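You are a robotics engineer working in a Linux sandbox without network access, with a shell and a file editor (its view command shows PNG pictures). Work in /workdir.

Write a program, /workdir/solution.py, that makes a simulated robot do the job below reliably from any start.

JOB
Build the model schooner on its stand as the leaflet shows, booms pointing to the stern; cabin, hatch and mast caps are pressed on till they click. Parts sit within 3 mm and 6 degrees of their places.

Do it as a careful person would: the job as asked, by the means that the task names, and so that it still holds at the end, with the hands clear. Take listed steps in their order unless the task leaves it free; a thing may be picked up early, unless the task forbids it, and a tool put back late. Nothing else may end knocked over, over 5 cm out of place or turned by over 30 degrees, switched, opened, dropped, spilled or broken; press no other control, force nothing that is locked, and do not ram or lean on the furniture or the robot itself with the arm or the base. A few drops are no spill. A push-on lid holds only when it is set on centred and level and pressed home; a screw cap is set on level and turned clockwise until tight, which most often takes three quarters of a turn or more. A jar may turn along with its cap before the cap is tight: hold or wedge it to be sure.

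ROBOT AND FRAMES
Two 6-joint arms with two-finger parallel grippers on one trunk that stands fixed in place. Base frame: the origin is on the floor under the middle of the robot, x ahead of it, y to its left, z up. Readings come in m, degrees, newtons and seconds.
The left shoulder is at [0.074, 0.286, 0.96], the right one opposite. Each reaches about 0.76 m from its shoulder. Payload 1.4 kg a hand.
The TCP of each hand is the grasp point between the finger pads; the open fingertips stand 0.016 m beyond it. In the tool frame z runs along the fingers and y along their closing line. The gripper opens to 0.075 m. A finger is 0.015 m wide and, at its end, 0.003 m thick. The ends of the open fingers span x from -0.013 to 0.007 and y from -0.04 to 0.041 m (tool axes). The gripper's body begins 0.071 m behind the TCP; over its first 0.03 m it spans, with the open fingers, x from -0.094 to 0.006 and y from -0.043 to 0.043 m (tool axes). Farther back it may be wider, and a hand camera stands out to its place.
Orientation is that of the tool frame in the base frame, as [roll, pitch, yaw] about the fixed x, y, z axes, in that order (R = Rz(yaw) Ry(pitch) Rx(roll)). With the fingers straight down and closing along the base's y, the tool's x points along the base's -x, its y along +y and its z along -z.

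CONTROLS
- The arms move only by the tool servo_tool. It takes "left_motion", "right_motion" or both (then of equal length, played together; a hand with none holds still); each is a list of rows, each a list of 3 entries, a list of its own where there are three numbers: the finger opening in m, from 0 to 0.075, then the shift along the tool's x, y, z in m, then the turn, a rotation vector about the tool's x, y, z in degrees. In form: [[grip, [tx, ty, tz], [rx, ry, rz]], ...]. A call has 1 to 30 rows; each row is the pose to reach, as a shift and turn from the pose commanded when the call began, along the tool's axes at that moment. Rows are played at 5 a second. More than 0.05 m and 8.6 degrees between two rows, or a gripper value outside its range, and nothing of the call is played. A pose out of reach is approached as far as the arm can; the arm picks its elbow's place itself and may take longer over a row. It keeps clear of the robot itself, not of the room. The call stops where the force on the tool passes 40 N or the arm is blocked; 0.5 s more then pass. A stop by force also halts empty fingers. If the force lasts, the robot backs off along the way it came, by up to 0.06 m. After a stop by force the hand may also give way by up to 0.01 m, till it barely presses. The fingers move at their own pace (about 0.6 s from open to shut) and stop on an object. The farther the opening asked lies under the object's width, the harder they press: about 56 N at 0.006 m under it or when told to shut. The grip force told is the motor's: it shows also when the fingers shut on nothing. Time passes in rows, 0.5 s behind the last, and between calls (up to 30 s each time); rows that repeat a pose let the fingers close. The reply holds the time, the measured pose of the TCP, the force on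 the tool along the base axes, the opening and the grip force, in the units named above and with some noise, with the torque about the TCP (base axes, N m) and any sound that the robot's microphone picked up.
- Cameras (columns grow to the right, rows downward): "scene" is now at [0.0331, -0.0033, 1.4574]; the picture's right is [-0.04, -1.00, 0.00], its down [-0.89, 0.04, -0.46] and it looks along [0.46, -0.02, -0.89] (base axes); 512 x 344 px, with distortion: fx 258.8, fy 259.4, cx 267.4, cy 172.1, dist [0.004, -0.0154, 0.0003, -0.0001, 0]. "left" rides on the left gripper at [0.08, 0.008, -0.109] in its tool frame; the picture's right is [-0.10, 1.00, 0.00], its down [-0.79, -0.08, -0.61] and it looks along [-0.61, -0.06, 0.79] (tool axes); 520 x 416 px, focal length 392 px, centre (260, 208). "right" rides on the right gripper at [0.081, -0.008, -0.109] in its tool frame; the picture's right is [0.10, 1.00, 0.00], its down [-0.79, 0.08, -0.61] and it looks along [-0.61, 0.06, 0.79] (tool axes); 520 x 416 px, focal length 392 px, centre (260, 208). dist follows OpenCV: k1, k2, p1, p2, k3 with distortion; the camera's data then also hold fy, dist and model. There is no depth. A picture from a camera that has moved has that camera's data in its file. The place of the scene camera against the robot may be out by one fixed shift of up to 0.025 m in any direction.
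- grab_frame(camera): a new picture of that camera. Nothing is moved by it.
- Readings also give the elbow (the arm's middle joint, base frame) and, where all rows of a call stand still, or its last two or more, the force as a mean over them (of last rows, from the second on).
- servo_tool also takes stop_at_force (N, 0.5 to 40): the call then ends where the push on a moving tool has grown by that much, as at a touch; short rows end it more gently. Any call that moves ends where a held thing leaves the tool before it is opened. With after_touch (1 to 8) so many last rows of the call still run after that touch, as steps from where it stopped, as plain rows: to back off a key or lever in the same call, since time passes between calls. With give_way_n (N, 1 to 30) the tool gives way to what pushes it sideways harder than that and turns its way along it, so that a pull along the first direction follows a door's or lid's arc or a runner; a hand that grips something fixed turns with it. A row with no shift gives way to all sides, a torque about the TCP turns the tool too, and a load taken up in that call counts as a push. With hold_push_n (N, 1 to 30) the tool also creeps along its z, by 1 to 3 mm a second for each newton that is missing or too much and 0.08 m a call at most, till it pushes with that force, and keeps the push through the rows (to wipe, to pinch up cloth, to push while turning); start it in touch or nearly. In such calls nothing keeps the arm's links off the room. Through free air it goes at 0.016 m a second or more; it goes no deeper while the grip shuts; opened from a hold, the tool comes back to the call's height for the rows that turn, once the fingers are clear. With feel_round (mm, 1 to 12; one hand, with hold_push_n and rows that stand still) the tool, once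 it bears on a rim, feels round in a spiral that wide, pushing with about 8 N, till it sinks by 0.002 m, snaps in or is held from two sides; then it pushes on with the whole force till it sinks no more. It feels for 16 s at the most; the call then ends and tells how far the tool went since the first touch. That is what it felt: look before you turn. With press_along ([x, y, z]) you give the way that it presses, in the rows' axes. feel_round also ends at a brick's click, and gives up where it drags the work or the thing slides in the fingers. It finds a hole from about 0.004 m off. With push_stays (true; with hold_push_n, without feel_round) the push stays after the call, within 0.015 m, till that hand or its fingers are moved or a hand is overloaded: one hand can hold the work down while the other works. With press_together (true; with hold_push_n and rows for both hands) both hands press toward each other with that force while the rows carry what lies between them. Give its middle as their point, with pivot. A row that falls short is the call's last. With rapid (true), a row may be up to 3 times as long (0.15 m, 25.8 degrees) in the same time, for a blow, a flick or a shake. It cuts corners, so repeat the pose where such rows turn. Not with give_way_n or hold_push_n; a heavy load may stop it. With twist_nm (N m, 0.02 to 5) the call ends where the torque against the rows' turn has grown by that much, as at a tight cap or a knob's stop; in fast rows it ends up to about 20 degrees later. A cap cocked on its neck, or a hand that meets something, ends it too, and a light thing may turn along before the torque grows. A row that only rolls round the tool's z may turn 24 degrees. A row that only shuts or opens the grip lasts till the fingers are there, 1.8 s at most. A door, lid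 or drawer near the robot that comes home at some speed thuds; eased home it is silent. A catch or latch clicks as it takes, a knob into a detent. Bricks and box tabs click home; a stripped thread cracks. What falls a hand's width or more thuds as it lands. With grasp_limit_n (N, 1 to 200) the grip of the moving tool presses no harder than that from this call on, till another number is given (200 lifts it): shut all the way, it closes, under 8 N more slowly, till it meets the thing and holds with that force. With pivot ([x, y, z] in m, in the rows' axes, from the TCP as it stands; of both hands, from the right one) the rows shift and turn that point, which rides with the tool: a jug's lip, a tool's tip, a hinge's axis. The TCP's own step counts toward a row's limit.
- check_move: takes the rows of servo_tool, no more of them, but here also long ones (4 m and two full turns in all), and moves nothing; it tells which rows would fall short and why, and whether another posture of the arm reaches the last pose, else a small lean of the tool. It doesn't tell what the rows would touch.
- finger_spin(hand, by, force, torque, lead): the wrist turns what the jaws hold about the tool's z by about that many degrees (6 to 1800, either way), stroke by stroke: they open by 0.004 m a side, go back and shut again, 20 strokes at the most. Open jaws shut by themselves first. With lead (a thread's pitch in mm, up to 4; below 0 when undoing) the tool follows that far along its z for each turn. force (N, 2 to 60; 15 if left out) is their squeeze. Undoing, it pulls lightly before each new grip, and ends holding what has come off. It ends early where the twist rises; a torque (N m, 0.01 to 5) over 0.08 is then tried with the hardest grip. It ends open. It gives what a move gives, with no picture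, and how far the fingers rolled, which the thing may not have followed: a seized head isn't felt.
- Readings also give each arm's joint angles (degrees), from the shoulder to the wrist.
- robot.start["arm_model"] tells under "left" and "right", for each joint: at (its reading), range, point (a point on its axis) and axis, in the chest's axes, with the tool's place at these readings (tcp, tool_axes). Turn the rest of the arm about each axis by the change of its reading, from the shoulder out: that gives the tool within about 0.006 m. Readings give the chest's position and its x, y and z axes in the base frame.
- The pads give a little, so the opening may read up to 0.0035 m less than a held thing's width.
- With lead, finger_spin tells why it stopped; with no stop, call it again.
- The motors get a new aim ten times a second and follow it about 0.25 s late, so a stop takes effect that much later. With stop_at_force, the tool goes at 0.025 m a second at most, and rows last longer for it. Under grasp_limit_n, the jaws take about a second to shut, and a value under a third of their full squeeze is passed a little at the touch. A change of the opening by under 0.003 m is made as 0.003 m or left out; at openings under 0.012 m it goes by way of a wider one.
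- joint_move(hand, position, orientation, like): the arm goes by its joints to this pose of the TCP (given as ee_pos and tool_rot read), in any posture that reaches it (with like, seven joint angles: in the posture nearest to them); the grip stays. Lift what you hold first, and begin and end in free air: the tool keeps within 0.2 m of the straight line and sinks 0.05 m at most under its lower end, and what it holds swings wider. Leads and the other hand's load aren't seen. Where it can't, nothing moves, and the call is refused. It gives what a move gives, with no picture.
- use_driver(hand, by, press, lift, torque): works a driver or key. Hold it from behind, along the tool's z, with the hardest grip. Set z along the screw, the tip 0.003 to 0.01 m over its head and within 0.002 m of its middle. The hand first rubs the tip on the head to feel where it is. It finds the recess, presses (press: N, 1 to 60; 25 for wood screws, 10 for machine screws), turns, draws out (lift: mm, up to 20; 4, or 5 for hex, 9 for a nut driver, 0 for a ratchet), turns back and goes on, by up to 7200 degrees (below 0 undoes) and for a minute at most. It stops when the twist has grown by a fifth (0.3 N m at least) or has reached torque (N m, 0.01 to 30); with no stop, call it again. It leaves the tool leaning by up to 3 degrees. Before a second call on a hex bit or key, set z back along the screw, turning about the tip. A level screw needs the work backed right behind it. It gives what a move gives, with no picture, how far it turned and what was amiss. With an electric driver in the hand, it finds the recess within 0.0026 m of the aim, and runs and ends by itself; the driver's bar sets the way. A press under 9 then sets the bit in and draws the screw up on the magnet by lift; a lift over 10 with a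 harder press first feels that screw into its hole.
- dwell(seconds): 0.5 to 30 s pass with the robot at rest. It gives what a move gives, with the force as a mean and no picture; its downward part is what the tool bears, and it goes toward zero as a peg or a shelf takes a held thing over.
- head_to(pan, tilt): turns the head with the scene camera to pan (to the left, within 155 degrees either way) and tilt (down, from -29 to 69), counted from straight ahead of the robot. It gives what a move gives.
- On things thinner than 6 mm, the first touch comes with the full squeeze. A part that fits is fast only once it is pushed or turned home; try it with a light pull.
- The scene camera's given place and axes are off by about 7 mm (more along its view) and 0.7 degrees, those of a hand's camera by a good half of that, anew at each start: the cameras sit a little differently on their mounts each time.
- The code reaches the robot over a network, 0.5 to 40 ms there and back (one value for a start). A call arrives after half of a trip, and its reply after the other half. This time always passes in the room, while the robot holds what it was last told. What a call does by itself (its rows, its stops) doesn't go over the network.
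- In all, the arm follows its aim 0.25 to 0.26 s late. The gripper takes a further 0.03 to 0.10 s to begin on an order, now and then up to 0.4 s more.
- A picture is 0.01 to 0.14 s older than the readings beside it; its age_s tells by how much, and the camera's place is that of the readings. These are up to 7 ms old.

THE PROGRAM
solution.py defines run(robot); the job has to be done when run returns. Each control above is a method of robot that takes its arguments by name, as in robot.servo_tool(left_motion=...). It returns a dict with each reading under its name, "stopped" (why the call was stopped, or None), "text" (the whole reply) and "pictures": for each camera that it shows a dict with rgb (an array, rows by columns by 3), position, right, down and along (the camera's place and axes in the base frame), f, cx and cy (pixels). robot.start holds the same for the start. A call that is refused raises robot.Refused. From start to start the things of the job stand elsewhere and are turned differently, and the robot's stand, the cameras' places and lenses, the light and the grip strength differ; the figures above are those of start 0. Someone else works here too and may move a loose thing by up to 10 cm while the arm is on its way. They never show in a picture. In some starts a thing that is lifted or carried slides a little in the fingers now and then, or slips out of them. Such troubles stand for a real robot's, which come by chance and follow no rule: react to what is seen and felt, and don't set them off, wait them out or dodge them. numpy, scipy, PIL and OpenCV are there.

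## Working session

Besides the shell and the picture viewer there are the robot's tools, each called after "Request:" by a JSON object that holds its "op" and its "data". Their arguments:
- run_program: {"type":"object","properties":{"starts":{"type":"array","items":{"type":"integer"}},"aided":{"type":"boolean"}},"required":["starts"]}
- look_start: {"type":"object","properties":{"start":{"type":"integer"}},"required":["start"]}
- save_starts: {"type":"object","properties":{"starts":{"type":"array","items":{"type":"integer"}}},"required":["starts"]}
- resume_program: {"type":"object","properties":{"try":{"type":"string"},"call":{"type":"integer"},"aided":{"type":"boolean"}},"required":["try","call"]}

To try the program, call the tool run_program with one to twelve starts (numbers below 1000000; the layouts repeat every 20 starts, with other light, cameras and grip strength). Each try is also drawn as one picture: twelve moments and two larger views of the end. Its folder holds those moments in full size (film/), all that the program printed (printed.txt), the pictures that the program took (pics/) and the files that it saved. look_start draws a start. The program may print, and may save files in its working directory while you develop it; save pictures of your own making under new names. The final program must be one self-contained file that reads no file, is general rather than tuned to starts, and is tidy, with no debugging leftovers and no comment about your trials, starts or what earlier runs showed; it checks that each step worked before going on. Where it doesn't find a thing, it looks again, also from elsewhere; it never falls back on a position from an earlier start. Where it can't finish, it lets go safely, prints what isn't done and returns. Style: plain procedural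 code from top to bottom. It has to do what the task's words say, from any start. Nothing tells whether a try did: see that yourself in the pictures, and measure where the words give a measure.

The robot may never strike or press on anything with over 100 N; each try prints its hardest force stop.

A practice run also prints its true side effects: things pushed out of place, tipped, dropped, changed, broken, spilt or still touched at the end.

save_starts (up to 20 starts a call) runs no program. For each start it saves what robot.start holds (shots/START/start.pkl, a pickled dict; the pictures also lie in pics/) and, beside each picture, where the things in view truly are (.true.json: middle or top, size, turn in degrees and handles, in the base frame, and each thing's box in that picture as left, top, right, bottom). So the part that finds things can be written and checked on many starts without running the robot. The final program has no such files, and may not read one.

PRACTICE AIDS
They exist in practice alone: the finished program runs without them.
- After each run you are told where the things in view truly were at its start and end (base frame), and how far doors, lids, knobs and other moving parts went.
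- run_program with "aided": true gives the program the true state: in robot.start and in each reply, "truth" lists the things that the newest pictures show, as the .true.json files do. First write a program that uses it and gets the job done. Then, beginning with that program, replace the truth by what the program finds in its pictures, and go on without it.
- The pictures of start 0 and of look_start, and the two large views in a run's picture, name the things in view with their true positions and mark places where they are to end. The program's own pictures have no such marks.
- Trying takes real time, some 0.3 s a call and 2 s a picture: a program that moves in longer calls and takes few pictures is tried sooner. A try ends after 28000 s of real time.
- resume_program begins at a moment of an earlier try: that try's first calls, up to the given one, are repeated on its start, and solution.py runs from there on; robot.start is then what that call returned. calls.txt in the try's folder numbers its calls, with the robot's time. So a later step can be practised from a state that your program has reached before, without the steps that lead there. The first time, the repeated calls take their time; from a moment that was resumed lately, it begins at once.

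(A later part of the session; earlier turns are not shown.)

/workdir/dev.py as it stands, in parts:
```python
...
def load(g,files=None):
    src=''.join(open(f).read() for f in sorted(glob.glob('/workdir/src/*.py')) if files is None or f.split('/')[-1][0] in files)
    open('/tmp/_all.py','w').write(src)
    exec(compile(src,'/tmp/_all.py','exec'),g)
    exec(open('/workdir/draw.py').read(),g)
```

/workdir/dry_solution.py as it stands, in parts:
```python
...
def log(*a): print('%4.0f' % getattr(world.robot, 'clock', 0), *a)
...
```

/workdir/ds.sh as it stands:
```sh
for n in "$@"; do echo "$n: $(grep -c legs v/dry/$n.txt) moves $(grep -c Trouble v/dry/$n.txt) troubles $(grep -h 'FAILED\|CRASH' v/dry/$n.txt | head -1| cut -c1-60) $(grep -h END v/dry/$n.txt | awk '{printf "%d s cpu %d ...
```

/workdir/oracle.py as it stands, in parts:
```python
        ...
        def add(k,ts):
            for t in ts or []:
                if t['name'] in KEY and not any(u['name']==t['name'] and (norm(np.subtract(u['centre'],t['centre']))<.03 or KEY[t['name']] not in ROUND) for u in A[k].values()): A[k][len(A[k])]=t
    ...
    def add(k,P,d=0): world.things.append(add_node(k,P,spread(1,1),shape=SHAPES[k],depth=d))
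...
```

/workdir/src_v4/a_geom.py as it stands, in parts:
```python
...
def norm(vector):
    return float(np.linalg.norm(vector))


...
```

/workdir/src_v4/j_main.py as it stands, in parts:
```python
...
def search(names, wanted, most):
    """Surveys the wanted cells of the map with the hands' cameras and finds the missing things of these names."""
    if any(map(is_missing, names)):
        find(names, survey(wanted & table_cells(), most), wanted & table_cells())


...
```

```bash
cd /workdir; grep -n "" runs/017_start183/printed.txt | sed -n '/THINGS/,$p' | grep -v survey | head -70 | cut -c1-190; ./ds.sh 12 14 16 17 19 20 21 23 24 25 26 27 28 29 30 31 32 33 34 35 36 37 38 39 2>/dev/null; ps aux | grep fake | wc -l
```

```text
47: 354 THINGS missing [] off ('stand', array([5, 1, 0])) ('red pl', array([4, 1, 0])) ('deck', array([ 2, -3,  0])) ('keel', array([ 4, -1,  0])) ('mast', array([5, 1, 0])) ('mast', array([
48: 354 site [465.7 124.6] -83 6.2
49: 354 cask right legs 1  value 5.1 width 13.7 tilt 29 to [ 411.5 -166.9  763.3]
50: 377   #42 hover cask 0.66/0.83/50 s0 n7 err [5 0 0]
51: 380   #43 hover cask 0.67/0.89/50 s0 n6 err [5 0 0]
52: 383   grip miss [ 0.8  0.4 -0.1]
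53: 384   width 11.8 of 13.7 moved [ 0.   0.6 -0.3]
54: 385   #44 lifted cask 0.78/0.85/34 s0 n7 err [4 0 0]
55: 391   #45 over cask 0.63/0.73/35 s2 tray 0.70/1.03/70 s1 n12 err [6 0 0]
56: 400   #46 left cask 0.65/0.83/28 s1 tray 0.57/0.86/146 s3 n13 err [6 0 0]
57: 400   seen [-0.9  0.5  7.5]
58: 407   #47 left cask 0.52/0.63/22 s1 tray 0.63/0.98/158 s3 n13 err [6 0 0]
59: 407   seen [-0.8  0.4  7.5]
60: 410   run in 0.2 6.1
61: 410   #48 left cask 0.60/0.73/22 s1 tray 0.65/0.99/157 s3 n13 err [6 0 0]
62: 410   #49 right cask 0.69/0.82/34 s3 tray 0.68/1.02/70 s1 n12 err [6 0 0]
63: 410   seen [-0.7 -0.1  6. ]
64: 413   peck 0 0 [ 2.1 -0.3 -0.2]
65: 415   peck 0 2.5 [ 1.3 -0.5 -0.6]
66: 415   #50 left cask 0.53/0.61/18 s6 tray 0.63/0.97/153 s2 n13 err [5 0 0]
67: 415   #51 right cask 0.70/0.82/33 s1 tray 0.72/1.05/63 s1 n11 err [5 0 0]
68: 415   seen [ 2.1 -0.3 -0.1]
69: 420   run in 0.6 5.9
70: 423   peck 1 0 [ 0.5  0.3 -8. ]
71: 423   #52 left cask unseen tray 0.65/0.98/146 s2 n12 err [6 0 0]
72: 423   #53 right cask 0.58/0.59/24 s1 tray 0.74/1.06/57 s1 n11 err [6 0 0]
73: 423   seen [ 0.4  0.  -8.3]
74: 425   down 0 [-0.1 -0.   0.3]
75: 429 stand left legs 1  value 3.1 width 5.5 tilt 24 to [465.7 124.6 740. ]
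76: 443   #54 hover stand 0.65/0.98/159 s6 n3 err [5 1 0]
77: 446   #55 hover stand 0.68/1.00/148 s2 n2 err [5 1 0]
78: 450   grip miss [0.2 1.2 1.6]
79: 452   grip miss [-0.3  0.9 -3.4]
80: 455   grip miss [-0.2 -1.2 -2.2]
81: 456   width 5.3 of 5.5 moved [0.3 0.8 2.2]
82: 459   #56 lifted stand 0.67/1.00/138 s1 n2 bad tray err [ 4 -1  0]
83: 465   #57 over stand 0.68/0.99/136 s0 n8 err [ 5 -1 -1]
84: 471   put [-0.8  0.8  0.5  0.2  0.3  0.2]
85: 475   #58 put down stand 0.73/1.03/156 s2 n8 err [ 5 -1  0]
86: 475 keel left legs 1  value 3.6 width 26.1 tilt 3 to [465.  125.5 767.1]
87: 481   #59 hover keel 0.56/0.88/71 s2 n4 err [ 4 -1  0]
88: 484   #60 hover keel 0.57/0.86/70 s1 n4 err [ 4 -1  0]
89: 487   grip miss [0.4 0.4 0.2]
90: 488   width 24.8 of 26.1 moved [-0.5 -0.4 -0.1]
91: 490   #61 lifted keel 0.59/0.82/67 s2 n3 err [ 4 -1  0]
92: 494   #62 over keel 0.50/0.74/67 s1 stand 0.89/1.10/77 s0 n7 bad cabin err [4 1 1]
93: 504   #63 right keel 0.60/0.89/66 s3 stand 0.65/0.91/291 s5 n7 err [4 1 1]
94: 504   seen [-0.2 -0.9  8.5 -0.2 -0.7  8.4]
95: 512   #64 right keel 0.69/0.95/94 s1 stand 0.72/1.03/332 s1 n11 err [4 0 1]
96: 512   seen [-1.2 -0.7  8.6 -1.2 -0.4  8.6]
97: 514   run in 0.8 6.4
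98: 517   run in 0.3 7.5
99: 517   #65 right keel 0.68/0.93/94 s0 stand 0.71/1.02/332 s1 n11 err [4 0 0]
100: 517   #66 left keel 0.50/0.75/66 s2 stand 0.87/1.09/76 s0 n7 err [4 0 0]
101: 517   seen [-0.1  0.4  7.4 -0.1  0.3  7.6]
102: 521   peck 0 0 [  0.1  -0.3 -10.7   0.1  -0.3 -10.5]
103: 521   #67 right keel 0.66/0.92/93 s0 stand 0.70/1.01/311 s0 n11 err [4 0 0]
104: 521   #68 left keel 0.49/0.73/67 s1 stand 0.86/1.08/76 s0 n6 bad cabin err [4 0 0]
105: 521   seen [  0.2  -0.  -10.4   0.2  -0.1 -10.2]
106: 524   down 0 [ 0.2 -0.4 41.7  0.2 -0.6 41.7]
107:Trouble: the left arm was stopped: stopped in row 7 (left hand): the held thing left the tool; the commanded pose is now the measured one
108: 526 TROUBLE 
109: 526   hard way 0.005 293
110: 542   heard thud
111: 542   #69 confirm keel BAD 0.06/0.06/132 s64 n4 bad stand err [134 336  -9]
112: 552   #70 confirm keel BAD 0.13/0.13/100 s20 n5 bad stand err [134 336  -9]
130: 690   inspect keel [ 535.7 -491.7  740. ] #88 #89 keel 0.23/0.23/-18 keel 0.20/0.20/-21
131: 700   inspect keel [ 443.6 -502.5  740.1] #90 #91 keel 0.18/0.18/-17 keel 0.14/0.15/-23
132: 708   inspect keel [ 225.  -298.2  740. ] #92 #93 keel 0.09/0.36/-12 keel 0.09/0.34/-14
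133: 720   inspect keel [ 236.8 -389.3  739.7] #94 #95 keel 0.11/0.27/-15 keel 0.09/0.29/-17
12: 26 moves 2 troubles  883 s cpu 77 fitted 19
14: 24 moves 1 troubles  833 s cpu 62 fitted 19
16: 31 moves 4 troubles  1048 s cpu 153 fitted 19
17: 25 moves 1 troubles  874 s cpu 67 fitted 19
19: 24 moves 0 troubles  827 s cpu 58 fitted 19
20: 27 moves 1 troubles  883 s cpu 105 fitted 19
21: 27 moves 2 troubles  912 s cpu 85 fitted 19
23: 24 moves 1 troubles  824 s cpu 89 fitted 19
24: 12 moves 10 troubles FAILED ('helm',) 440 s cpu 128 fitted 8
25: 25 moves 1 troubles  867 s cpu 74 fitted 19
26: 28 moves 1 troubles  956 s cpu 90 fitted 19
27: 22 moves 6 troubles  836 s cpu 223 fitted 19
28: 25 moves 0 troubles  884 s cpu 74 fitted 19
29: 30 moves 3 troubles  1003 s cpu 127 fitted 19
30: 26 moves 2 troubles  891 s cpu 82 fitted 19
31: 25 moves 1 troubles  836 s cpu 114 fitted 19
32: 24 moves 1 troubles  851 s cpu 73 fitted 19
33: 11 moves 10 troubles FAILED ('helm',) 391 s cpu 86 fitted 8
34: 23 moves 1 troubles  823 s cpu 70 fitted 19
35: 24 moves 2 troubles  844 s cpu 96 fitted 19
36: 28 moves 3 troubles  963 s cpu 116 fitted 19
37: 25 moves 1 troubles  898 s cpu 79 fitted 19
38: 29 moves 2 troubles  949 s cpu 111 fitted 19
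39: 24 moves 0 troubles  850 s cpu 65 fitted 19
1
```

```bash
cd /workdir; cat > t79.py <<'E'
import pickle,glob,numpy as np
for f in sorted(glob.glob('runs/01[67]*/log.pkl')):
    L=pickle.load(open(f,'rb'))
    for i,e in enumerate(L):
        r=e['reply']
        if r.get('stopped'):
            h='left' if 'left_motion' in e['kw'] else 'right'
            print(f[5:17],round(r['clock']),r['stopped'][11:70],len(e['kw'][h+'_motion']),r.get('heard'),[ (x['reply'].get(h+'_width'),x['reply'].get(h+'_grasp_force')) for x in L[i-1:i+4] if h+'_width' in x['reply']])
E
python t79.py; grep -h "left the tool" runs/017_start18[4579]/printed.txt
```

```text
016_start160 744 row 4 (left hand): the held thing left the tool; the comman 25 None [(0.0, 42.1), (0.0, 41.8), (0.0, 42.1), (0.0751, 0.0)]
016_start162 938 row 6 (left hand): the held thing left the tool; the comman 17 None [(0.0, 40.1), (0.0, 39.4), (0.0, 39.9), (0.075, 0.1)]
016_start175 867 row 5 (left hand): the held thing left the tool; the comman 5 None [(0.0548, 55.2), (0.0, 42.2), (0.0, 42.2), (0.0, 42.1), (0.075, 0.0)]
016_start176 560 row 5 (left hand): the held thing left the tool; the comman 10 None [(0.0, 23.8), (0.0, 42.5), (0.0, 42.3), (0.075, 0.0)]
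016_start176 1131 row 12 (right hand): the held thing left the tool; the comm 12 None [(0.0291, 54.8), (0.0, 39.7), (0.0, 39.4), (0.0, 39.3), (0.0747, 0.0)]
017_start181 984 row 15 (left hand): the held thing left the tool; the comma 26 None [(0.0, 40.0), (0.0, 39.6), (0.0, 40.2), (0.0751, 0.2)]
017_start183 526 row 7 (left hand): the held thing left the tool; the comman 8 None [(0.0248, 56.1), (0.0051, 56.4), (0.0051, 55.8), (0.0051, 56.1), (0.005, 56.3)]
017_start190 494 row 7 (right hand): the held thing left the tool; the comma 9 None [(0.0, 42.2), (0.0, 40.9), (0.0, 41.5), (0.0, 41.0)]
017_start190 859 row 5 (left hand): the held thing left the tool; the comman 30 None [(0.0, 34.8), (0.0, 34.6), (0.0, 34.9), (0.0749, 0.2)]
017_start190 1913 row 15 (right hand): the held thing left the tool; the comm 22 thud [(0.0, 41.8), (0.0, 41.4), (0.0, 41.3), (0.0, 41.7)]
017_start193 679 row 5 (left hand): the held thing left the tool; the comman 19 None [(0.0, 39.4), (0.0, 39.0), (0.0, 39.3), (0.0749, 0.0)]
017_start198 784 row 5 (left hand): the held thing left the tool; the comman 5 None [(0.051, 54.1), (0.0, 31.0), (0.0, 31.7), (0.0, 31.2), (0.075, 0.0)]
```

```bash
cd /workdir; cat > seg.sh <<'E'
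#!/bin/bash
# seg.sh RUN t0 t1 : printed lines between two clock times
awk -v a=$2 -v b=$3 '{if ($1+0>0) t=$1+0; if (t>=a && t<=b) print}' runs/$1/printed.txt | grep -v "survey\|TROUBLE $" | sed 's/  */ /g' | cut -c1-${4:-140}
E
chmod +x seg.sh; ./seg.sh 017_start190 1880 1985; ./seg.sh 017_start184 1735 1850
```

```text
1880 #296 check mast 0.79/1.10/136 s5 deck 0.80/1.01/63 s1 n17 err [ 9 -3 0]
1880 #297 check mast 0.80/1.13/124 s3 deck 0.67/0.87/70 s1 n11 err [ 9 -4 0]
1880 seat mast [-0.2 -0.1 0.2 -0.4 -0.5 0. ] true [ 8.7 -3.4 -0.1] yaw 80 tilt 0
1880 FITTED foremast
1880 large gaff right legs 1 value 4.1 width 13.7 tilt 47 to [417.6 28. 864.3]
1896 #298 hover large 0.58/0.86/122 s3 n17 bad white keel err [10 -2 1]
1899 #299 hover large 0.58/0.86/118 s3 n17 bad white keel err [10 -2 1]
1902 grip miss [ 1.2 -0.5 -0.7]
1905 grip miss [-0.5 1. 0.4]
1906 width 11.9 of 13.7 moved [ 0.5 -0.4 -1.1]
1908 #300 lifted large 0.59/0.79/44 s4 n17 bad keel err [10 -2 2]
1913 heard thud
Trouble: the right arm was stopped: stopped in row 15 (right hand): the held thing left the tool; the commanded pose is now the measured one
1982 inspect large gaff [ 538.8 -196.7 746.6] #305 #306 large gaff 0.41/0.72/52 large gaff 0.23/0.54/15
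1982 THINGS missing [] off ('jib', array([10, -3, -1])) ('small ', array([10, -2, 1])) ('cap', array([11, -3, -1])) ('cap', array([-53, 16, 
1982 room large gaff inf [] None
Trouble: there is no way to move the large gaff
1982 room large gaff inf [] None
Trouble: there is no way to move the large gaff
1982 room large gaff inf [] None
Trouble: there is no way to move the large gaff
1982 room large gaff inf [] None
Trouble: there is no way to move the large gaff
1982 room large gaff inf [] None
Trouble: there is no way to move the large gaff
1982 room large gaff inf [] None
Trouble: there is no way to move the large gaff
1982 room large gaff inf [] None
Trouble: there is no way to move the large gaff
1982 room large gaff inf [] None
Trouble: there is no way to move the large gaff
1982 room large gaff inf [] None
Trouble: there is no way to move the large gaff
1982 SKIPPED large gaff
1982 small gaff right legs 1 value 5.5 width 13.7 tilt 50 to [412.9 -47.3 864.2]
1751 #268 hover large 0.41/0.55/173 s3 n17 err [10 -1 1]
1754 #269 hover large 0.36/0.53/179 s3 n17 err [10 -1 1]
1757 grip miss [ 0.4 -0.6 0.5]
1759 width 11.6 of 13.7 moved [-0. 0.4 -0.3]
1760 #270 lifted large BAD 0.40/0.53/113 s3 n19 err [12 0 2]
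1765 #271 over large 0.56/0.81/128 s6 mast unseen n1 err [14 -1 1]
1772 slipped stand 0.8 0.91 [ 1.3 -3.1 -0. -0. 0. -0.5]
1772 #272 left large 0.60/0.90/150 s2 mast 0.93/1.24/74 s0 n13 err [15 0 1]
1772 seen [-3.4 -3.8 9.8]
1779 #273 left large 0.64/0.88/147 s5 mast 0.79/1.09/73 s6 n3 err [14 0 1]
1779 seen [-1.6 -0.7 9.4]
1782 run in 1.0 3.5
1784 run in 1.3 4.7
1784 #274 left large 0.64/0.88/149 s2 mast 0.76/1.06/73 s1 n3 err [13 0 1]
1784 #275 right large 0.54/0.83/129 s3 mast unseen n1 err [13 0 1]
1784 seen [-0.1 1.9 5. ]
1787 run in 0.3 5.5
1787 #276 left large 0.65/0.90/148 s1 mast 0.77/1.08/73 s0 n3 err [14 0 0]
1787 #277 right large 0.56/0.84/129 s1 mast unseen n1 err [14 0 0]
1787 seen [-0.5 0.1 5.1]
1791 peck 0 0 [-0.5 -0.2 -9. ]
1791 #278 left large 0.68/0.93/137 s2 mast 0.81/1.07/60 s0 n3 err [13 -1 1]
1791 #279 right large 0.55/0.82/129 s0 mast unseen n1 err [13 -1 1]
1791 seen [-0.8 0.3 -9.4]
1795 down 0 [ 1. -2. 62.3]
1797 down 0 [ 1.2 -1.5 36.3]
1799 down 0 [ 0.4 -1. 8.2]
1801 down 0 [-1.4 -0.6 1.5]
1802 down 0 [-1.5 -0.3 1.4]
1803 down 1 [-0.8 -0.5 0.6]
1809 #280 check large 0.72/0.97/79 s2 mast 0.72/0.72/21 s1 n3 err [14 2 3]
1809 slipped large gaff 0.79 0.86 [ 0.1 -0.1 2.6 0.4 0.1 0.2]
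1809 #281 check large 0.58/0.86/169 s1 mast BAD 0.34/0.37/31 s1 n5 bad mast err [15 2 -1]
1809 seat large gaff [ 0.3 -0. 3.1 0.3 -0.9 -0.7] true [15.1 1.1 2.7] yaw -1 tilt 2
Trouble: the large gaff doesn't sit as it should
1809 adjust large gaff right [3.6 1.2]
1819 #282 hover large 0.73/0.92/56 s2 n5 err [15 1 0]
1822 #283 hover large 0.74/0.91/53 s1 n5 err [15 1 0]
1826 grip miss [1.2 0. 0.2]
1827 width 12.5 of 13.7 moved [-0.2 0.5 0.1]
1831 down 0 [ 0.2 -1.6 1.8]
1832 down 1 [ 1.3 -1.2 1. ]
1838 slipped large gaff 0.82 0.94 [ 0.1 0. 2.2 0.1 0.4 -0.4]
1838 #284 check large 0.74/0.94/62 s1 mast 0.58/0.80/41 s0 n5 err [15 1 1]
1847 #285 check large 0.46/0.78/196 s1 mast 0.81/1.10/56 s4 n18 err [15 0 1]
1847 seat large gaff [ 0.2 0.2 2.1 -0.2 0.2 -0.1] true [15.3 0.1 2.7] yaw -1 tilt 3
1847 FITTED large gaff
1847 small gaff right legs 1 value 4.8 width 13.7 tilt 57 to [457.4 -60.5 864.2]
```

```bash
cd /workdir; cat > t80.py <<'E'
import re,glob,collections,numpy as np,sys
np.set_printoptions(precision=1,suppress=True,linewidth=200)
D=collections.defaultdict(list)
for f in sorted(glob.glob('runs/%s*/printed.txt'%sys.argv[1])):
    for l in open(f):
        m=re.search(r'seat (.*?) \[(.*?)\] true \[(.*?)\] yaw (-?\d+) tilt (\d+)',l)
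        if m: D[m[1]].append([*map(float,m[2].split()),float(m[3].split()[2]),(float(m[4])+90)%180-90,float(m[5])])
for k,v in D.items():
    v=np.array(v);print(k.ljust(13),len(v),'med',np.median(v,0),'sd',v.std(0))
print(np.array(D['large gaff']));print(np.array(D['small gaff']))
E
python t80.py 017
```

```text
keel          11 med [-0.2  0.   0.   0.   0.   0.1  0.4  0.   0. ] sd [ 0.2  0.1  0.1  0.1  0.2  0.1  2.9 12.9 33.9]
red plank     10 med [0.1 0.  0.  0.  0.  0.1 0.2 0.  0. ] sd [0.1 0.1 0.1 0.  0.  0.1 0.3 0.7 0. ]
white plank   10 med [0.1 0.  0.  0.  0.  0.  0.2 0.  0. ] sd [0.1 0.  0.1 0.  0.1 0.1 0.3 0.6 0. ]
yellow plank  10 med [0.  0.1 0.1 0.  0.  0.  0.2 0.  0. ] sd [ 0.2  0.1  0.2  0.1  0.1  0.   0.2  0.6 54. ]
blue plank    10 med [0.  0.  0.1 0.  0.  0.  0.3 0.  0. ] sd [0.1 0.1 0.1 0.  0.1 0.1 0.2 0.6 0. ]
deck          10 med [0.  0.  0.  0.  0.  0.1 0.3 0.  0. ] sd [0.2 0.1 0.1 0.1 0.1 0.1 0.2 0.6 0. ]
cabin         8 med [ 0.1  0.   0.6 -0.4  0.3 -0.1  1.6  0.   0. ] sd [0.1 0.1 0.3 0.4 0.4 0.2 0.3 0.5 0. ]
helm          7 med [ 0.1  0.2  0.1  0.1  0.2  0.  -0.2  0.   0. ] sd [0.3 0.2 0.1 0.3 0.4 0.6 0.2 0.6 0. ]
bowsprit      9 med [-0.1  0.1  0.2 -0.5 -0.3  0.  -0.1  0.   0. ] sd [0.2 0.1 0.2 0.3 0.3 0.4 0.3 0.8 0. ]
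cask          16 med [ 0.1  0.1  0.2 -0.1  0.2  0.   0.4 -9.   0. ] sd [ 0.2  0.2  0.4  0.8  0.4  3.1  0.3 57.6  0. ]
mast          16 med [ 0.  -0.1  0.1  0.   0.1  0.  -0.1 13.5  0. ] sd [ 0.2  0.2  0.2  0.2  0.3  2.4  0.2 40.2  0. ]
large gaff    21 med [ 0.1  0.1  1.8 -0.1 -0.2 -0.1  2.4  0.   3. ] sd [0.2 0.2 1.  0.5 0.4 2.  0.5 2.2 0.9]
small gaff    16 med [ 0.1  0.2  1.8 -0.3  0.  -0.8  2.3 -0.5  4. ] sd [0.2 0.2 0.7 0.4 0.5 6.6 0.5 6.7 0.7]
jib           7 med [ 0.1  0.1  0.  -0.3  0.  -0.7  0.   0.   0. ] sd [0.1 0.1 0.1 0.2 0.4 1.  0.3 0.7 0.3]
hatch         2 med [ 0.  -0.1  0.9 -1.1  0.2  0.5  0.9 -0.5  0. ] sd [0.  0.  0.2 0.8 0.  0.7 0.4 0.5 0. ]
[[ 0.   0.   2.2  0.7 -0.4  0.1  3.2 -1.   2. ]
 [ 0.1  0.1  0.4  0.2  0.   0.3  2.  -1.   3. ]
 [ 0.1  0.   2.7 -0.2 -0.2  0.1  2.5  0.   2. ]
 [-0.   0.7  0.9 -0.8  0.8 -1.9  2.7  0.   4. ]
 [ 0.3 -0.   0.3 -0.  -0.2 -1.2  2.  -1.   4. ]
 [ 0.3 -0.   3.1  0.3 -0.9 -0.7  2.7 -1.   2. ]
 [ 0.2  0.2  2.1 -0.2  0.2 -0.1  2.7 -1.   3. ]
 [ 0.5  0.1  2.7 -1.4  0.5 -1.   2.4  0.   4. ]
 [ 0.2  0.3  0.4 -0.1 -0.2  2.2  2.7  3.   5. ]
 [ 0.3  0.2  2.6  0.2 -0.   0.2  2.5 -1.   3. ]
 [ 0.   0.2  0.5  0.3 -0.2 -1.3  2.8 -3.   3. ]
 [-0.  -0.1  1.3 -0.5 -0.3 -3.5  1.8 -5.   4. ]
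 [-0.   0.1  0.4  0.2  0.3  1.4  1.8  0.   4. ]
 [ 0.4  0.1  2.5 -0.4 -0.2 -0.4  2.7 -1.   3. ]
 [-0.1  0.1  2.4  0.  -0.7  1.   2.2  1.   3. ]
 [-0.1  0.3  3.  -0.2 -0.4  0.2  2.1  0.   3. ]
 [-0.   0.1  2.5 -0.4 -0.1 -0.7  2.   0.   3. ]
 [-0.1  0.1  0.2 -0.1 -0.2  0.9  1.1  1.   3. ]
 [ 0.4  0.1  0.3 -0.  -0.1 -0.3  3.1  0.   2. ]
 [ 0.2 -0.2  1.6 -0.9 -0.5 -7.7  1.7 -8.   5. ]
 [ 0.2  0.   1.8 -0.5 -0.   1.2  2.1  1.   5. ]]
[[  0.   -0.    2.6  -1.4   0.2  -2.4   1.6  -4.    4. ]
 [  0.    0.1   1.7  -0.3   0.2  -1.3   2.4  -2.    3. ]
 [  0.    0.2   2.3  -0.5  -0.2  -0.2   3.1   0.    3. ]
 [  0.   -0.1   0.3  -0.1   0.4  -1.6   2.   -2.    5. ]
 [  0.5   0.2   2.6  -0.5  -0.3   0.4   3.2   0.    5. ]
 [  0.2   0.2   0.4   0.    0.   -1.9   2.9   0.    5. ]
 [  0.2   0.1   1.6  -0.6  -0.4  -0.5   2.9  -1.    3. ]
 [  0.5   0.2   2.6  -0.5  -1.3 -20.4   3.2 -20.    3. ]
 [  0.1   0.2   2.4  -0.2  -0.6  -0.2   2.3   1.    4. ]
 [  0.2   0.2   2.   -0.3   0.3  -1.2   2.3   0.    4. ]
 [ -0.   -0.4   1.6  -1.   -0.4 -10.9   2.5 -12.    3. ]
 [  0.    0.2   0.8  -0.    0.4  -0.4   2.3  -1.    4. ]
 [ -0.3   0.5   2.3  -0.4  -1.  -16.3   2.1 -16.    4. ]
 [ -0.    0.2   1.9  -0.2   0.    1.    2.    1.    4. ]
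 [  0.1   0.4   1.5   0.1   0.3   5.8   1.8   6.    4. ]
 [  0.3   0.1   1.6  -0.3  -0.    1.5   2.2   1.    5. ]]
```

```bash
cd /workdir; python tr.py 017_start188 2330 3000 "model mast" gaff bowsprit| cut -c1-130; echo; python tr.py 017_start198 2280 3010 "model mast" gaff bowsprit hatch| cut -c1-130; ./seg.sh 017_start198 2675 3003 | grep -v "hover\|grip miss\|down \|slipped"
```

```text
2346 #345 DECK [464 101 833 -74] | bowsprit 134 -1 5 2 0 | mast -39 0 58 0 2 | mast 40 -1 58 0 0 | large ga -81 0 84 -1 3
2415 #354 small ga 15 1 195 0 0
2423 #355 small ga 15 -3 195 0 1
2431 #357 small ga 13 -1 185 0 1
2437 #359 small ga 13 -1 192 0 0
2441 #361 small ga 16 0 171 0 0
2458 #363 mast 38 1 58 0 2 | large ga -83 1 84 -1 3 | small ga 11 1 81 0 3
2534 #377 bowsprit 134 1 4 3 1
2548 #379 small ga 9 1 80 0 4
2565 #381 large ga -81 3 85 -3 3
2573 #383 mast -39 1 59 0 4 | mast 36 -1 59 0 4 | large ga -83 3 84 -3 4
2727 #413 small ga 8 -1 80 -1 5
2800 #423 large ga -83 -1 84 1 4
2850 #427 mast -39 -1 59 0 3 | small ga 9 1 80 -2 4

2282 #330 DECK [435   5 833 -99] | bowsprit 133 2 5 1 0 | mast -36 0 58 0 0 | mast 39 0 58 0 0 | large ga -75 0 194 1 1
2286 #332 large ga -75 -1 179 1 1
2302 #334 mast -39 1 58 0 2 | large ga -81 0 85 1 2
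2334 #339 small ga 18 10 198 -15 1
2342 #340 small ga 20 9 190 -15 1
2352 #342 small ga 20 11 189 -16 1
2357 #344 small ga 13 6 186 -15 1
2360 #346 small ga 13 7 174 -15 1
2379 #348 mast -39 1 59 0 4 | mast 36 0 59 0 3 | large ga -83 3 83 -4 5 | small ga 9 7 80 -16 4
2413 #352 large ga -84 5 83 -6 5 | small ga 8 -1 80 1 4
2506 #366 bowsprit 134 0 4 1 1 | large ga -84 7 83 -7 5
2506 #367 mast -41 2 59 0 5
2517 #368 large ga -84 9 83 -7 6 | small ga 8 -1 80 3 4
2600 #382 mast -40 0 59 0 4 | large ga -84 6 83 -8 5
2679 #396 mast 36 2 59 0 4 | large ga -84 8 83 -8 5 | small ga 8 -1 80 6 4
2784 #410 mast -41 2 59 0 5
2825 #414 DECK [437   5 833 -98] | mast -41 0 59 0 5 | large ga -85 0 83 1 5 | small ga 6 -2 80 7 5
2872 #419 mast 35 0 59 0 4 | small ga 7 0 80 1 5
2975 #431 large ga -85 -2 83 1 5
2679 #396 check cap 0.58/0.80/46 s3 mast 0.89/0.95/10 s4 n7
2679 #397 check cap 0.62/0.88/44 s17 mast unseen n10
2679 seat cap [ 0.3 -0.1 1.9 0.4 0.7 -1.1]
2679 FITTED fore cap
2690 #398 ship deck 0.78/1.03/145 s3 n18 bad white err [12 5 0]
2698 #399 ship deck 0.73/0.92/63 s1 n17 bad yellow err [12 5 0]
2702 #400 check hatch 0.50/0.81/89 s4 deck 0.79/0.99/57 s1 n18
2710 #401 check hatch 0.48/0.82/89 s4 deck 0.82/1.06/89 s1 n17 bad keel
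2710 seat hatch [ 0.3 -0.3 2.3 -0.1 0. -1.1]
2716 #402 check large 0.62/0.94/200 s1 mast 0.65/0.72/10 s0 n9 err [12 5 1]
2722 #403 check large 0.47/0.74/190 s5 mast 0.69/0.92/31 s4 n16 bad blue p err [13 5 1]
2722 seat large gaff [ 0.2 -0.2 1.6 -0.9 -0.5 -7.7] true [18.4 4.3 1.7] yaw -8 tilt 5
2726 #404 check small 0.50/0.82/158 s1 mast 0.72/0.98/35 s1 n15 err [12 5 0]
2732 #405 check small 0.56/0.88/139 s1 mast 0.83/1.10/39 s0 n16 err [12 5 0]
2732 seat small gaff [0.1 0.4 1.5 0.1 0.3 5.8] true [9.1 5.4 1.8] yaw 6 tilt 4
2743 #406 check hatch 0.50/0.85/92 s3 deck 0.91/1.12/55 s0 n16
2750 #407 check hatch 0.50/0.82/92 s2 deck 0.83/1.02/75 s2 n18
2750 seat hatch [ 0.4 -0.4 2.3 -0.1 -0.1 -0.9]
Trouble: the hatch doesn't sit as it should
2750 adjust hatch left [2.3 0.9]
2770 width 26.9 of 27.5 moved [ 0.7 -0.6 -0.1]
2775 press 7 [-0.9 -0.7 -1.3] [-2.1, 1.8, 10.9]
2776 press 11 [-2.2 -1.5 -3.9] [-0.9, 2.4, 10.4]
2777 heard snap
2777 press 15 [-3.3 -1.4 -6.7] [-0.2, 1.5, 13.7]
2784 #410 check hatch 0.56/0.83/36 s9 deck 0.49/0.68/74 s1 n15
2791 #411 check hatch 0.48/0.80/98 s13 deck 0.81/1.02/48 s1 n18
2791 seat hatch [ 0.1 -0.3 0.8 0.1 0.2 -0.8]
2791 FITTED hatch
2791 adjust large gaff right [6. 7.9]
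2814 width 12.6 of 13.7 moved [ 1.2 -0. 0.7]
2825 #414 check large unseen mast unseen n6 err [12 6 2]
2836 #415 check large 0.48/0.77/192 s9 mast 0.87/1.03/16 s2 n13 err [11 5 2]
2843 #416 check large 0.46/0.76/184 s2 mast 0.57/0.83/33 s0 n15 err [13 4 1]
2843 seat large gaff [ 0.2 0. 1.8 -0.5 -0. 1.2] true [12. 5.1 2.1] yaw 1 tilt 5
2843 FITTED large gaff
2843 adjust small gaff right [3.1 5.9]
2861 width 12.6 of 13.7 moved [ 0.7 -0.6 -1.2]
2872 #419 check small 0.62/0.92/66 s2 mast 0.79/0.90/32 s1 n11 bad stand err [12 5 2]
2882 #420 check small 0.48/0.76/153 s2 mast 0.65/0.91/44 s0 n14 err [13 5 1]
2882 seat small gaff [ 0.3 0.1 1.6 -0.3 -0. 1.5] true [12.5 5.3 2.2] yaw 1 tilt 5
2882 FITTED small gaff
2887 #421 ship deck 0.83/1.09/108 s0 n18 err [13 4 0]
2894 #422 ship deck 0.70/0.89/122 s3 n19 bad blue p err [13 4 0]
2899 #423 check cap 0.60/0.84/47 s2 mast 0.84/0.98/13 s0 n7
2909 #424 check cap 0.63/0.90/42 s0 mast 0.86/0.99/20 s0 n17 bad blue p
2909 seat cap [ 0. 0.1 2.3 -0.1 -0.6 0. ]
2921 #425 check cap 0.64/0.91/49 s2 mast BAD 0.33/0.38/50 s1 n7 bad mast mast
2927 #426 check cap 0.71/0.91/49 s2 mast unseen n3
2927 seat cap [-0. -0. 2.5 0. -0. 0.1]
2931 #427 check cap 0.51/0.59/48 s2 mast 0.44/0.50/12 s0 n5
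2936 #428 check cap 0.64/0.88/46 s2 mast 0.71/0.81/11 s0 n6
2936 seat cap [ 0. 0.1 2.2 -0.1 -0.6 -0. ]
2936 FITTED main cap
2936 adjust cap right [2.4 0.1]
2953 width 13.9 of 14.6 moved [-0.1 -0.7 -0.9]
2960 press 7 [ 0.6 -0.9 -0.5] [0.9, 0.5, 10.3]
2961 press 11 [ 0.3 -0.3 -1.4] [-3.7, -2.0, 12.2]
2962 press 15 [-1. -3.1 -1.9] [-0.6, 0.8, 14.7]
2964 press 19 [-0.9 -1.9 -4.2] [-1.2, -0.9, 20.6]
2965 press 23 [-1.8 -3.1 -5.1] [-0.3, -0.6, 20.7]
2966 press 27 [ -2.6 -3.9 -10.2] [-0.2, 0.0, 24.3]
2968 press 31 [ -2.6 -4.5 -10.7] [1.4, 0.5, 26.3]
2975 #431 check cap 0.59/0.87/44 s18 mast unseen n11 bad cap
2982 #432 check cap 0.61/0.83/42 s10 mast BAD 0.21/0.24/60 s5 n7 bad mast
2982 seat cap [ 0. 0.2 0.8 -0.2 0. 0. ]
2982 FITTED fore cap
2986 #433 ship deck 0.76/1.02/110 s0 n19 bad red pl err [13 4 0]
2998 #434 ship deck 0.80/0.94/94 s0 n16 err [13 4 0]
The schooner is built.
END clock 3003.1 pics 434 calls 1364 real 9070 cpu 900 fitted 19
............................................................................................................................................
```

```bash
cd /workdir; for d in runs/017*; do echo -n "${d: -3}: "; grep -h "seat cap\|seat hatch\|seat cabin\|heard snap\|heard click\|  press \|adjust [ch]" $d/printed.txt | awk '{gsub(/\[/," "); if ($2=="press") p=$3; else if ($2=="heard") printf "%s@%s ",$3,p; else if ($2=="adjust") printf "ADJ "; else {printf "%s(p%s) %s; ",$3,p,$6;p=0}}'; echo; done; ./seg.sh 017_start198 1290 1335; python - <<'E'
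import pickle,glob,numpy as np
for f in sorted(glob.glob('runs/01[67]*/log.pkl')):
    out=set()
    for e in pickle.load(open(f,'rb')):
        T=e['reply'].get('truth') or []
        for t in T:
            if t['name']=='mast cap' and .96<t['centre'][2]<.972:
                m=min((u for u in T if u['name']=='model mast'),key=lambda u:np.linalg.norm(np.subtract(u['centre'],t['centre'])),default=None)
                if m: out.add(round(1000*float(np.linalg.norm(np.subtract(m['centre'],t['centre']))),1))
    if out: print(f,sorted(out))
E
```

```text
180: snap@15 cabin(p19) 0.2; snap@7 hatch(p11) 1.1; snap@15 cap(p19) 2.6; ADJ cap(p31) 3.1; ADJ cap(p31) 0.9; 
181: snap@ cabin(p) 0.7; snap@7 hatch(p11) 0.8; snap@15 cap(p19) 0.5; 
183: 
184: snap@ cabin(p7) 0.6; snap@15 hatch(p19) 1.2; 
185: 
186: cabin(p) 0.; snap@15 cabin(p19) 0.6; snap@0 hatch(p0) 0.5; snap@19 
187: snap@11 cabin(p15) 1.1; 
188: snap@15 cabin(p19) 0.9; snap@15 hatch(p19) 0.7; snap@15 cap(p19) 0.6; snap@15 cap(p19) 1.5; cap(p0) 2.5; ADJ cap(p31) 1.8; 
189: snap@19 cabin(p23) 0.9; snap@15 hatch(p19) 0.5; 
190: snap@11 cabin(p15) 0.4; snap@15 hatch(p19) -3.7; snap@15 cap(p19) 2.4; ADJ cap(p31) 0.4; snap@19 cap(p23) 2.2; 
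193: snap@15 cabin(p19) 1.; snap@0 hatch(p0) 1.4; snap@15 cap(p19) 2.6; ADJ 
198: snap@19 cabin(p23) 0.7; snap@15 hatch(p19) 2.; snap@11 cap(p15) 2.; snap@11 cap(p15) 1.9; hatch(p0) 2.3; hatch(p0) 2.3; ADJ snap@11 hatch(p15) 0.8; cap(p0) 2.3; cap(p0) 2.5; cap(p0) 2.2; ADJ cap(p31) 0.8; 
1290 run in 0.2 8.8
1290 slipped hatch 0.92 1.05 [-0.6 -0.1 -0.9 0.2 -1.3 0.1]
1290 #182 right hatch 0.76/1.05/58 s1 deck 0.75/0.97/100 s1 n3
1290 #183 left hatch 0.76/1.06/41 s3 deck 0.77/0.99/83 s1 n4
1290 seen [0.1 0.2 9.3]
1294 run in 0.5 6.5
1294 #184 right hatch 0.73/1.02/58 s3 deck 0.75/0.98/97 s1 n3
1294 #185 left hatch 0.72/1.02/40 s2 deck 0.76/0.98/85 s1 n4
1294 seen [ 0. -0.3 6.6]
1299 peck 0 0 [ 1.4 0.2 -1.3]
1301 peck 0 2.5 [ 0.1 0.1 -2.9]
1301 #186 right hatch 0.52/0.84/60 s6 deck 0.73/1.01/92 s4 n3
1301 #187 left hatch 0.65/0.95/41 s2 deck 0.73/0.94/83 s4 n4
1301 seen [ 0.2 0.3 -2.4]
1308 run in 1.0 5.6
1310 run in 0.5 6.7
1313 peck 1 0 [-0.2 0.8 -2.1]
1315 peck 1 2.5 [-0.6 0.9 -4.9]
1315 #188 right hatch 0.60/0.93/58 s8 deck 0.71/0.97/84 s15 n3
1315 #189 left hatch 0.69/0.99/40 s1 deck 0.75/0.95/83 s3 n4
1315 seen [-0.2 0.4 -5.3]
1318 down 0 [0.4 0.3 6. ]
1320 down 1 [ 0.4 -0.1 3.9]
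1321 down 2 [-0.4 -0.2 1.6]
1323 press 7 [-0.2 -0.7 -1.2] [1.2, -1.2, 11.9]
1324 press 11 [-0.6 -0.2 -2.7] [0.2, -1.6, 16.7]
1325 press 15 [-1.4 0. -4. ] [0.3, -1.5, 19.8]
1327 heard snap
1327 press 19 [-3.4 1.1 -6.5] [1.7, -3.1, 18.4]
1329 heard pop
1333 slipped hatch 0.7 0.98 [-0. -0.1 2. 0.4 2.2 -0.2]
1333 #190 check hatch 0.66/0.98/74 s2 deck 0.74/1.00/79 s3 n3
1333 slipped hatch 0.93 1.01 [ 0.3 0. -0.1 -0.3 -1.2 0.6]
1333 #191 check hatch 0.67/1.01/76 s6 deck 0.82/1.07/118 s1 n4
1333 seat hatch [-0.2 -0.3 2. -0.8 0.1 -0.5]
1333 FITTED hatch
1333 room helm 5.3 ['mast'] None
1333 mast right legs 1 value 9.1 width 7.5 tilt 83 to [ 378.6 -232.1 747. ]
runs/017_start180/log.pkl [74.2]
```

```bash
cd /workdir; ls; wc -l src/*; cat build.sh; cat devlog.py; cat ed.py
```

```text
__pycache__
build.sh
bun2.py
bun3.py
bun4.py
bundle.py
cal1.py
cal2.py
cal3.py
cl.py
dev.py
devlog.py
diag.py
draw.py
dry.sh
dry_solution.py
ds.sh
e1.py
e2.py
e3.py
e_tmp.py
ed.py
ev2.py
exp.py
exp2.py
exp3.py
exp4.py
exp5.py
exp6.py
exp7.py
exp8.py
extra_models.py
fake.py
fake0.py
fake1.py
fitg.py
jl.py
kin.py
kin_test.py
lg.py
lib0.py
model.py
mont.py
moves.py
oracle.py
pd.py
pics
pk.py
rect.py
rep.py
replay.py
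rot.py
rp.py
runs
seg.sh
sh.py
short.py
shots
show.py
shv.py
sl.py
solution.py
src
src_v1
src_v2
src_v3
src_v4
st.py
start0
summ.py
t1.py
t10.py
t11.py
t12.py
t13.py
t14.py
t15.py
t16.py
t17.py
t18.py
t19.py
t2.py
t20.py
t21.py
t22.py
t23.py
t24.py
t25.py
t26.py
t27.py
t28.py
t29.py
t3.py
t30.py
t31.py
t32.py
t33.py
t34.py
t35.py
t36.py
t37.py
t4.py
t40.py
t41.py
t42.py
t43.py
t44.py
t45.py
t46.py
t5.py
t50.py
t51.py
t52.py
t6.py
t60.py
t61.py
t62.py
t7.py
t70.py
t71.py
t72.py
t73.py
t74.py
t75.py
t76.py
t77.py
t78.py
t79.py
t8.py
t80.py
t9.py
top.py
tr.py
v
wmap.py
   216 src/a_geom.py
   116 src/b_parts.py
    87 src/c_arm.py
   208 src/d_vision.py
   357 src/e_world.py
   333 src/f_motion.py
   266 src/g_find.py
   433 src/h_plan.py
   468 src/i_work.py
   412 src/j_main.py
  2896 total
#!/bin/bash
# build.sh dev [sim-time limit] | build.sh final
cd /workdir
if [ "$1" = final ]; then cat src/*.py | grep -v '#D$' > solution.py
else (cat src/*.py devlog.py; echo "LIMIT = ${2:-0}") > solution.py; fi
python -m py_compile solution.py && wc -l solution.py


import pickle as _pickle, time as _time, traceback as _tb
TRUE = {'model stand':'stand','model cask':'cask','model bowsprit':'bowsprit','model cabin':'cabin','cargo hatch':'hatch','model mast':'mast','large gaff sail':'large gaff','small gaff sail':'small gaff','jib sail':'jib','model helm':'helm','black keel':'keel','red hull plank':'red plank','white hull plank':'white plank','yellow hull plank':'yellow plank','blue hull plank':'blue plank','model deck':'deck','mast cap':'cap'}
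def log(*a): print('%4.0f' % getattr(world.robot, 'clock', 0), *a)
def _truth(thing, pool=None):
    c = middle_of(thing)
    return min((t for t in (world.robot.truth if pool is None else pool) if TRUE.get(t['name']) == thing.name), key=lambda t: norm(np.array(t['centre']) - c), default=None)
def _err(thing, pool=None):
    t = _truth(thing, pool)
    return [] if t is None else ['err', ((np.array(t['centre']) - middle_of(thing)) * 1000).round().astype(int)]
def _shot(what, thing, view, n=None, extra=()):
    world.robot.shots.append(dict(n=n or world.robot.pics, what=what, thing=thing.name if thing else '', rgb=view.rgb, pose=view.pose if extra else pose_of(view.camera), focal=view.focal, centre=view.centre,
        things=[(t.name, pose_of(t), t is thing) for t in world.things] + list(extra), arms={h: (a.parent.local, a.q, a.width) for h, a in world.arms.items()}, hand=getattr(view.camera.parent, 'name', 'scene')))
def say(what, thing, view, *more):
    out = []
    for t in dict.fromkeys(t for t in (thing, *more) if t):
        f = view.fits.get(t)
        out.append(t.name[:6] + (' %s%.2f/%.2f/%.0f s%.0f' % ('' if f.good else 'BAD ', f.support, f.score, f.count, f.surprise) if f else ' unseen'))
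    bad = [t.name[:6] for t, f in view.fits.items() if not f.good and t is not thing]
    log('  #%d' % view.number, what, *out, 'n%d' % len(view.fits), *(['bad', *bad] if bad else []), *(_err(thing) if thing else []))
    _shot(what, thing, view, view.number)
def say_fits(name, pose, fits, views):
    log('  inspect', name, pose[:3, 3] * 1000, *['#%d' % v.number for v in views], *['%s %.2f/%.2f/%.0f' % (f.name, f.support, f.score, f.merit) for f in fits[:1] + [f for f in fits if norm(step_between(f.pose, fits[0].pose)[3:]) > .5 or f.name != fits[0].name][:1]])
    for v in views: _shot('inspect ' + name, None, v, v.number, [(f.name, f.pose, True) for f in fits[:1]] or [(name, pose, True)])
def report_things():
    pool = list(world.robot.seen.values())
    out = [(t.name[:6], *_err(t, pool)[1:]) for t in world.things if t.name not in ('tray', 'leaflet') and t not in world.fitted.values()]
    log('THINGS missing', [n for n in SHAPES if is_missing(n)], 'off', *[o for o in out if len(o) < 2 or norm(o[1]) > 3.5])
def dump_world(name):
    _pickle.dump(dict(things=[(t.name, pose_of(t), t.socket and (t.socket.local, t.socket.depth)) for t in world.things], fixtures={k: (s.corners, p) for k, (s, p) in world.fixtures.items()},
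        arms={h: (a.parent.local, a.errors, a.camera.local) for h, a in world.arms.items()}, truth=list(getattr(world.robot, 'seen', {}).values())), open(name, 'wb'))
def report_seat(thing, place):
    t = _truth(thing)
    e = min((step_between(pose_of(place) @ s, pose_of(thing)) for s in spins_of(thing.name)), key=lambda s: norm(s[3:]))
    log('  seat', thing.name, e * (1000, 1000, 1000, 57, 57, 57), *(['true', (np.array(t['centre']) - carry(pose_of(place), thing.shape.centre)) * 1000, 'yaw', round(wrap(t['yaw'] * DEG - heading(pose_of(place)[:3, 0])) / DEG), 'tilt', t['tilt']] if t else []))
_make_view = make_view
def make_view(picture):
    v = _make_view(picture); v.number = getattr(world.robot, 'pics', 0) if hasattr(world, 'robot') else 0
    return v
class _Log:
    def __init__(self, robot):
        self._robot, self.start, self.Refused, self.log = robot, robot.start, robot.Refused, []
        self.clock = 0; self.pics = 0; self.truth = []; self.shots = []; self.seen = {}; self.t0 = _time.time()
        self.log.append(dict(call='start', reply=robot.start))
    def __getattr__(self, name):
        def call(**kw):
            if LIMIT and self.clock > LIMIT: raise KeyboardInterrupt
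            reply = getattr(self._robot, name)(**kw)
            self.clock = reply.get('clock', self.clock)
            if name == 'grab_frame':
                self.pics += 1; self.truth = reply.get('truth') or []
                for t in self.truth: self.seen[t['name'], tuple(np.round(np.array(t['centre'][:2]) / .03)) if TRUE.get(t['name']) in ROUND else 0] = t
            small = {k: v for k, v in reply.items() if k != 'pictures'}
            self.log.append(dict(call=name, kw=kw, reply=small, pic=self.pics, command={h: a.command.copy() for h, a in getattr(world, 'arms', {}).items()}))
            return reply
        return call
SAVE = True
class _Pickler(_pickle.Pickler):
    def persistent_id(self, o):
        return 'Record' if o is Record else 'robot' if o is world.robot else 'PLATFORM' if o is PLATFORM else next((k for k, v in SHAPES.items() if v is o), None)
def save_state(name):
    try: _Pickler(open(name, 'wb')).dump(vars(world))
    except Exception as e: print('no state', e)
_persist = persist
def persist(step, *a):
    global TRIES
    easy = a and a[0] not in PLANKS and 'mast' not in a[0]
    TRIES = 10 if easy else 14
    if a and SAVE: save_state('state_%s_%d.pkl' % (a[0].replace(' ', '_'), len(world.robot.log) - 1))
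    try: return _persist(step, *a)
    except Trouble:
        if not easy: raise
        log('SKIPPED', *a)
_run = run
def run(robot):
    np.set_printoptions(precision=1, suppress=True, linewidth=200)
    lg = _Log(robot)
    try: _run(lg)
    except KeyboardInterrupt: print('LIMIT')
    except Exception: print('CRASH', _tb.format_exc()[-1500:])
    for s in lg.shots: s['rgb'] = cv2.imencode('.jpg', s['rgb'], [1, 97])[1]
    _pickle.dump(lg.log, open('log.pkl', 'wb')); _pickle.dump(lg.shots, open('shots.pkl', 'wb'))
    print('END clock', lg.clock, 'pics', lg.pics, 'calls', len(lg.log), 'real', round(_time.time() - lg.t0), 'cpu', round(_time.process_time()), 'fitted', len(world.fitted))
    print('.' * 2000)
def sub(f,a,b):
    import glob
    f=glob.glob('/workdir/src/%s_*.py'%f)[0] if len(f)==1 else f
    s=open(f).read();assert s.count(a)==1,(f,s.count(a),a);open(f,'w').write(s.replace(a,b))
def between(k,a,b,new):
    import glob
    f=glob.glob('/workdir/src/%s_*.py'%k)[0];s=open(f).read();i=s.index(a);j=s.index(b,i);open(f,'w').write(s[:i]+new+s[j:])
```

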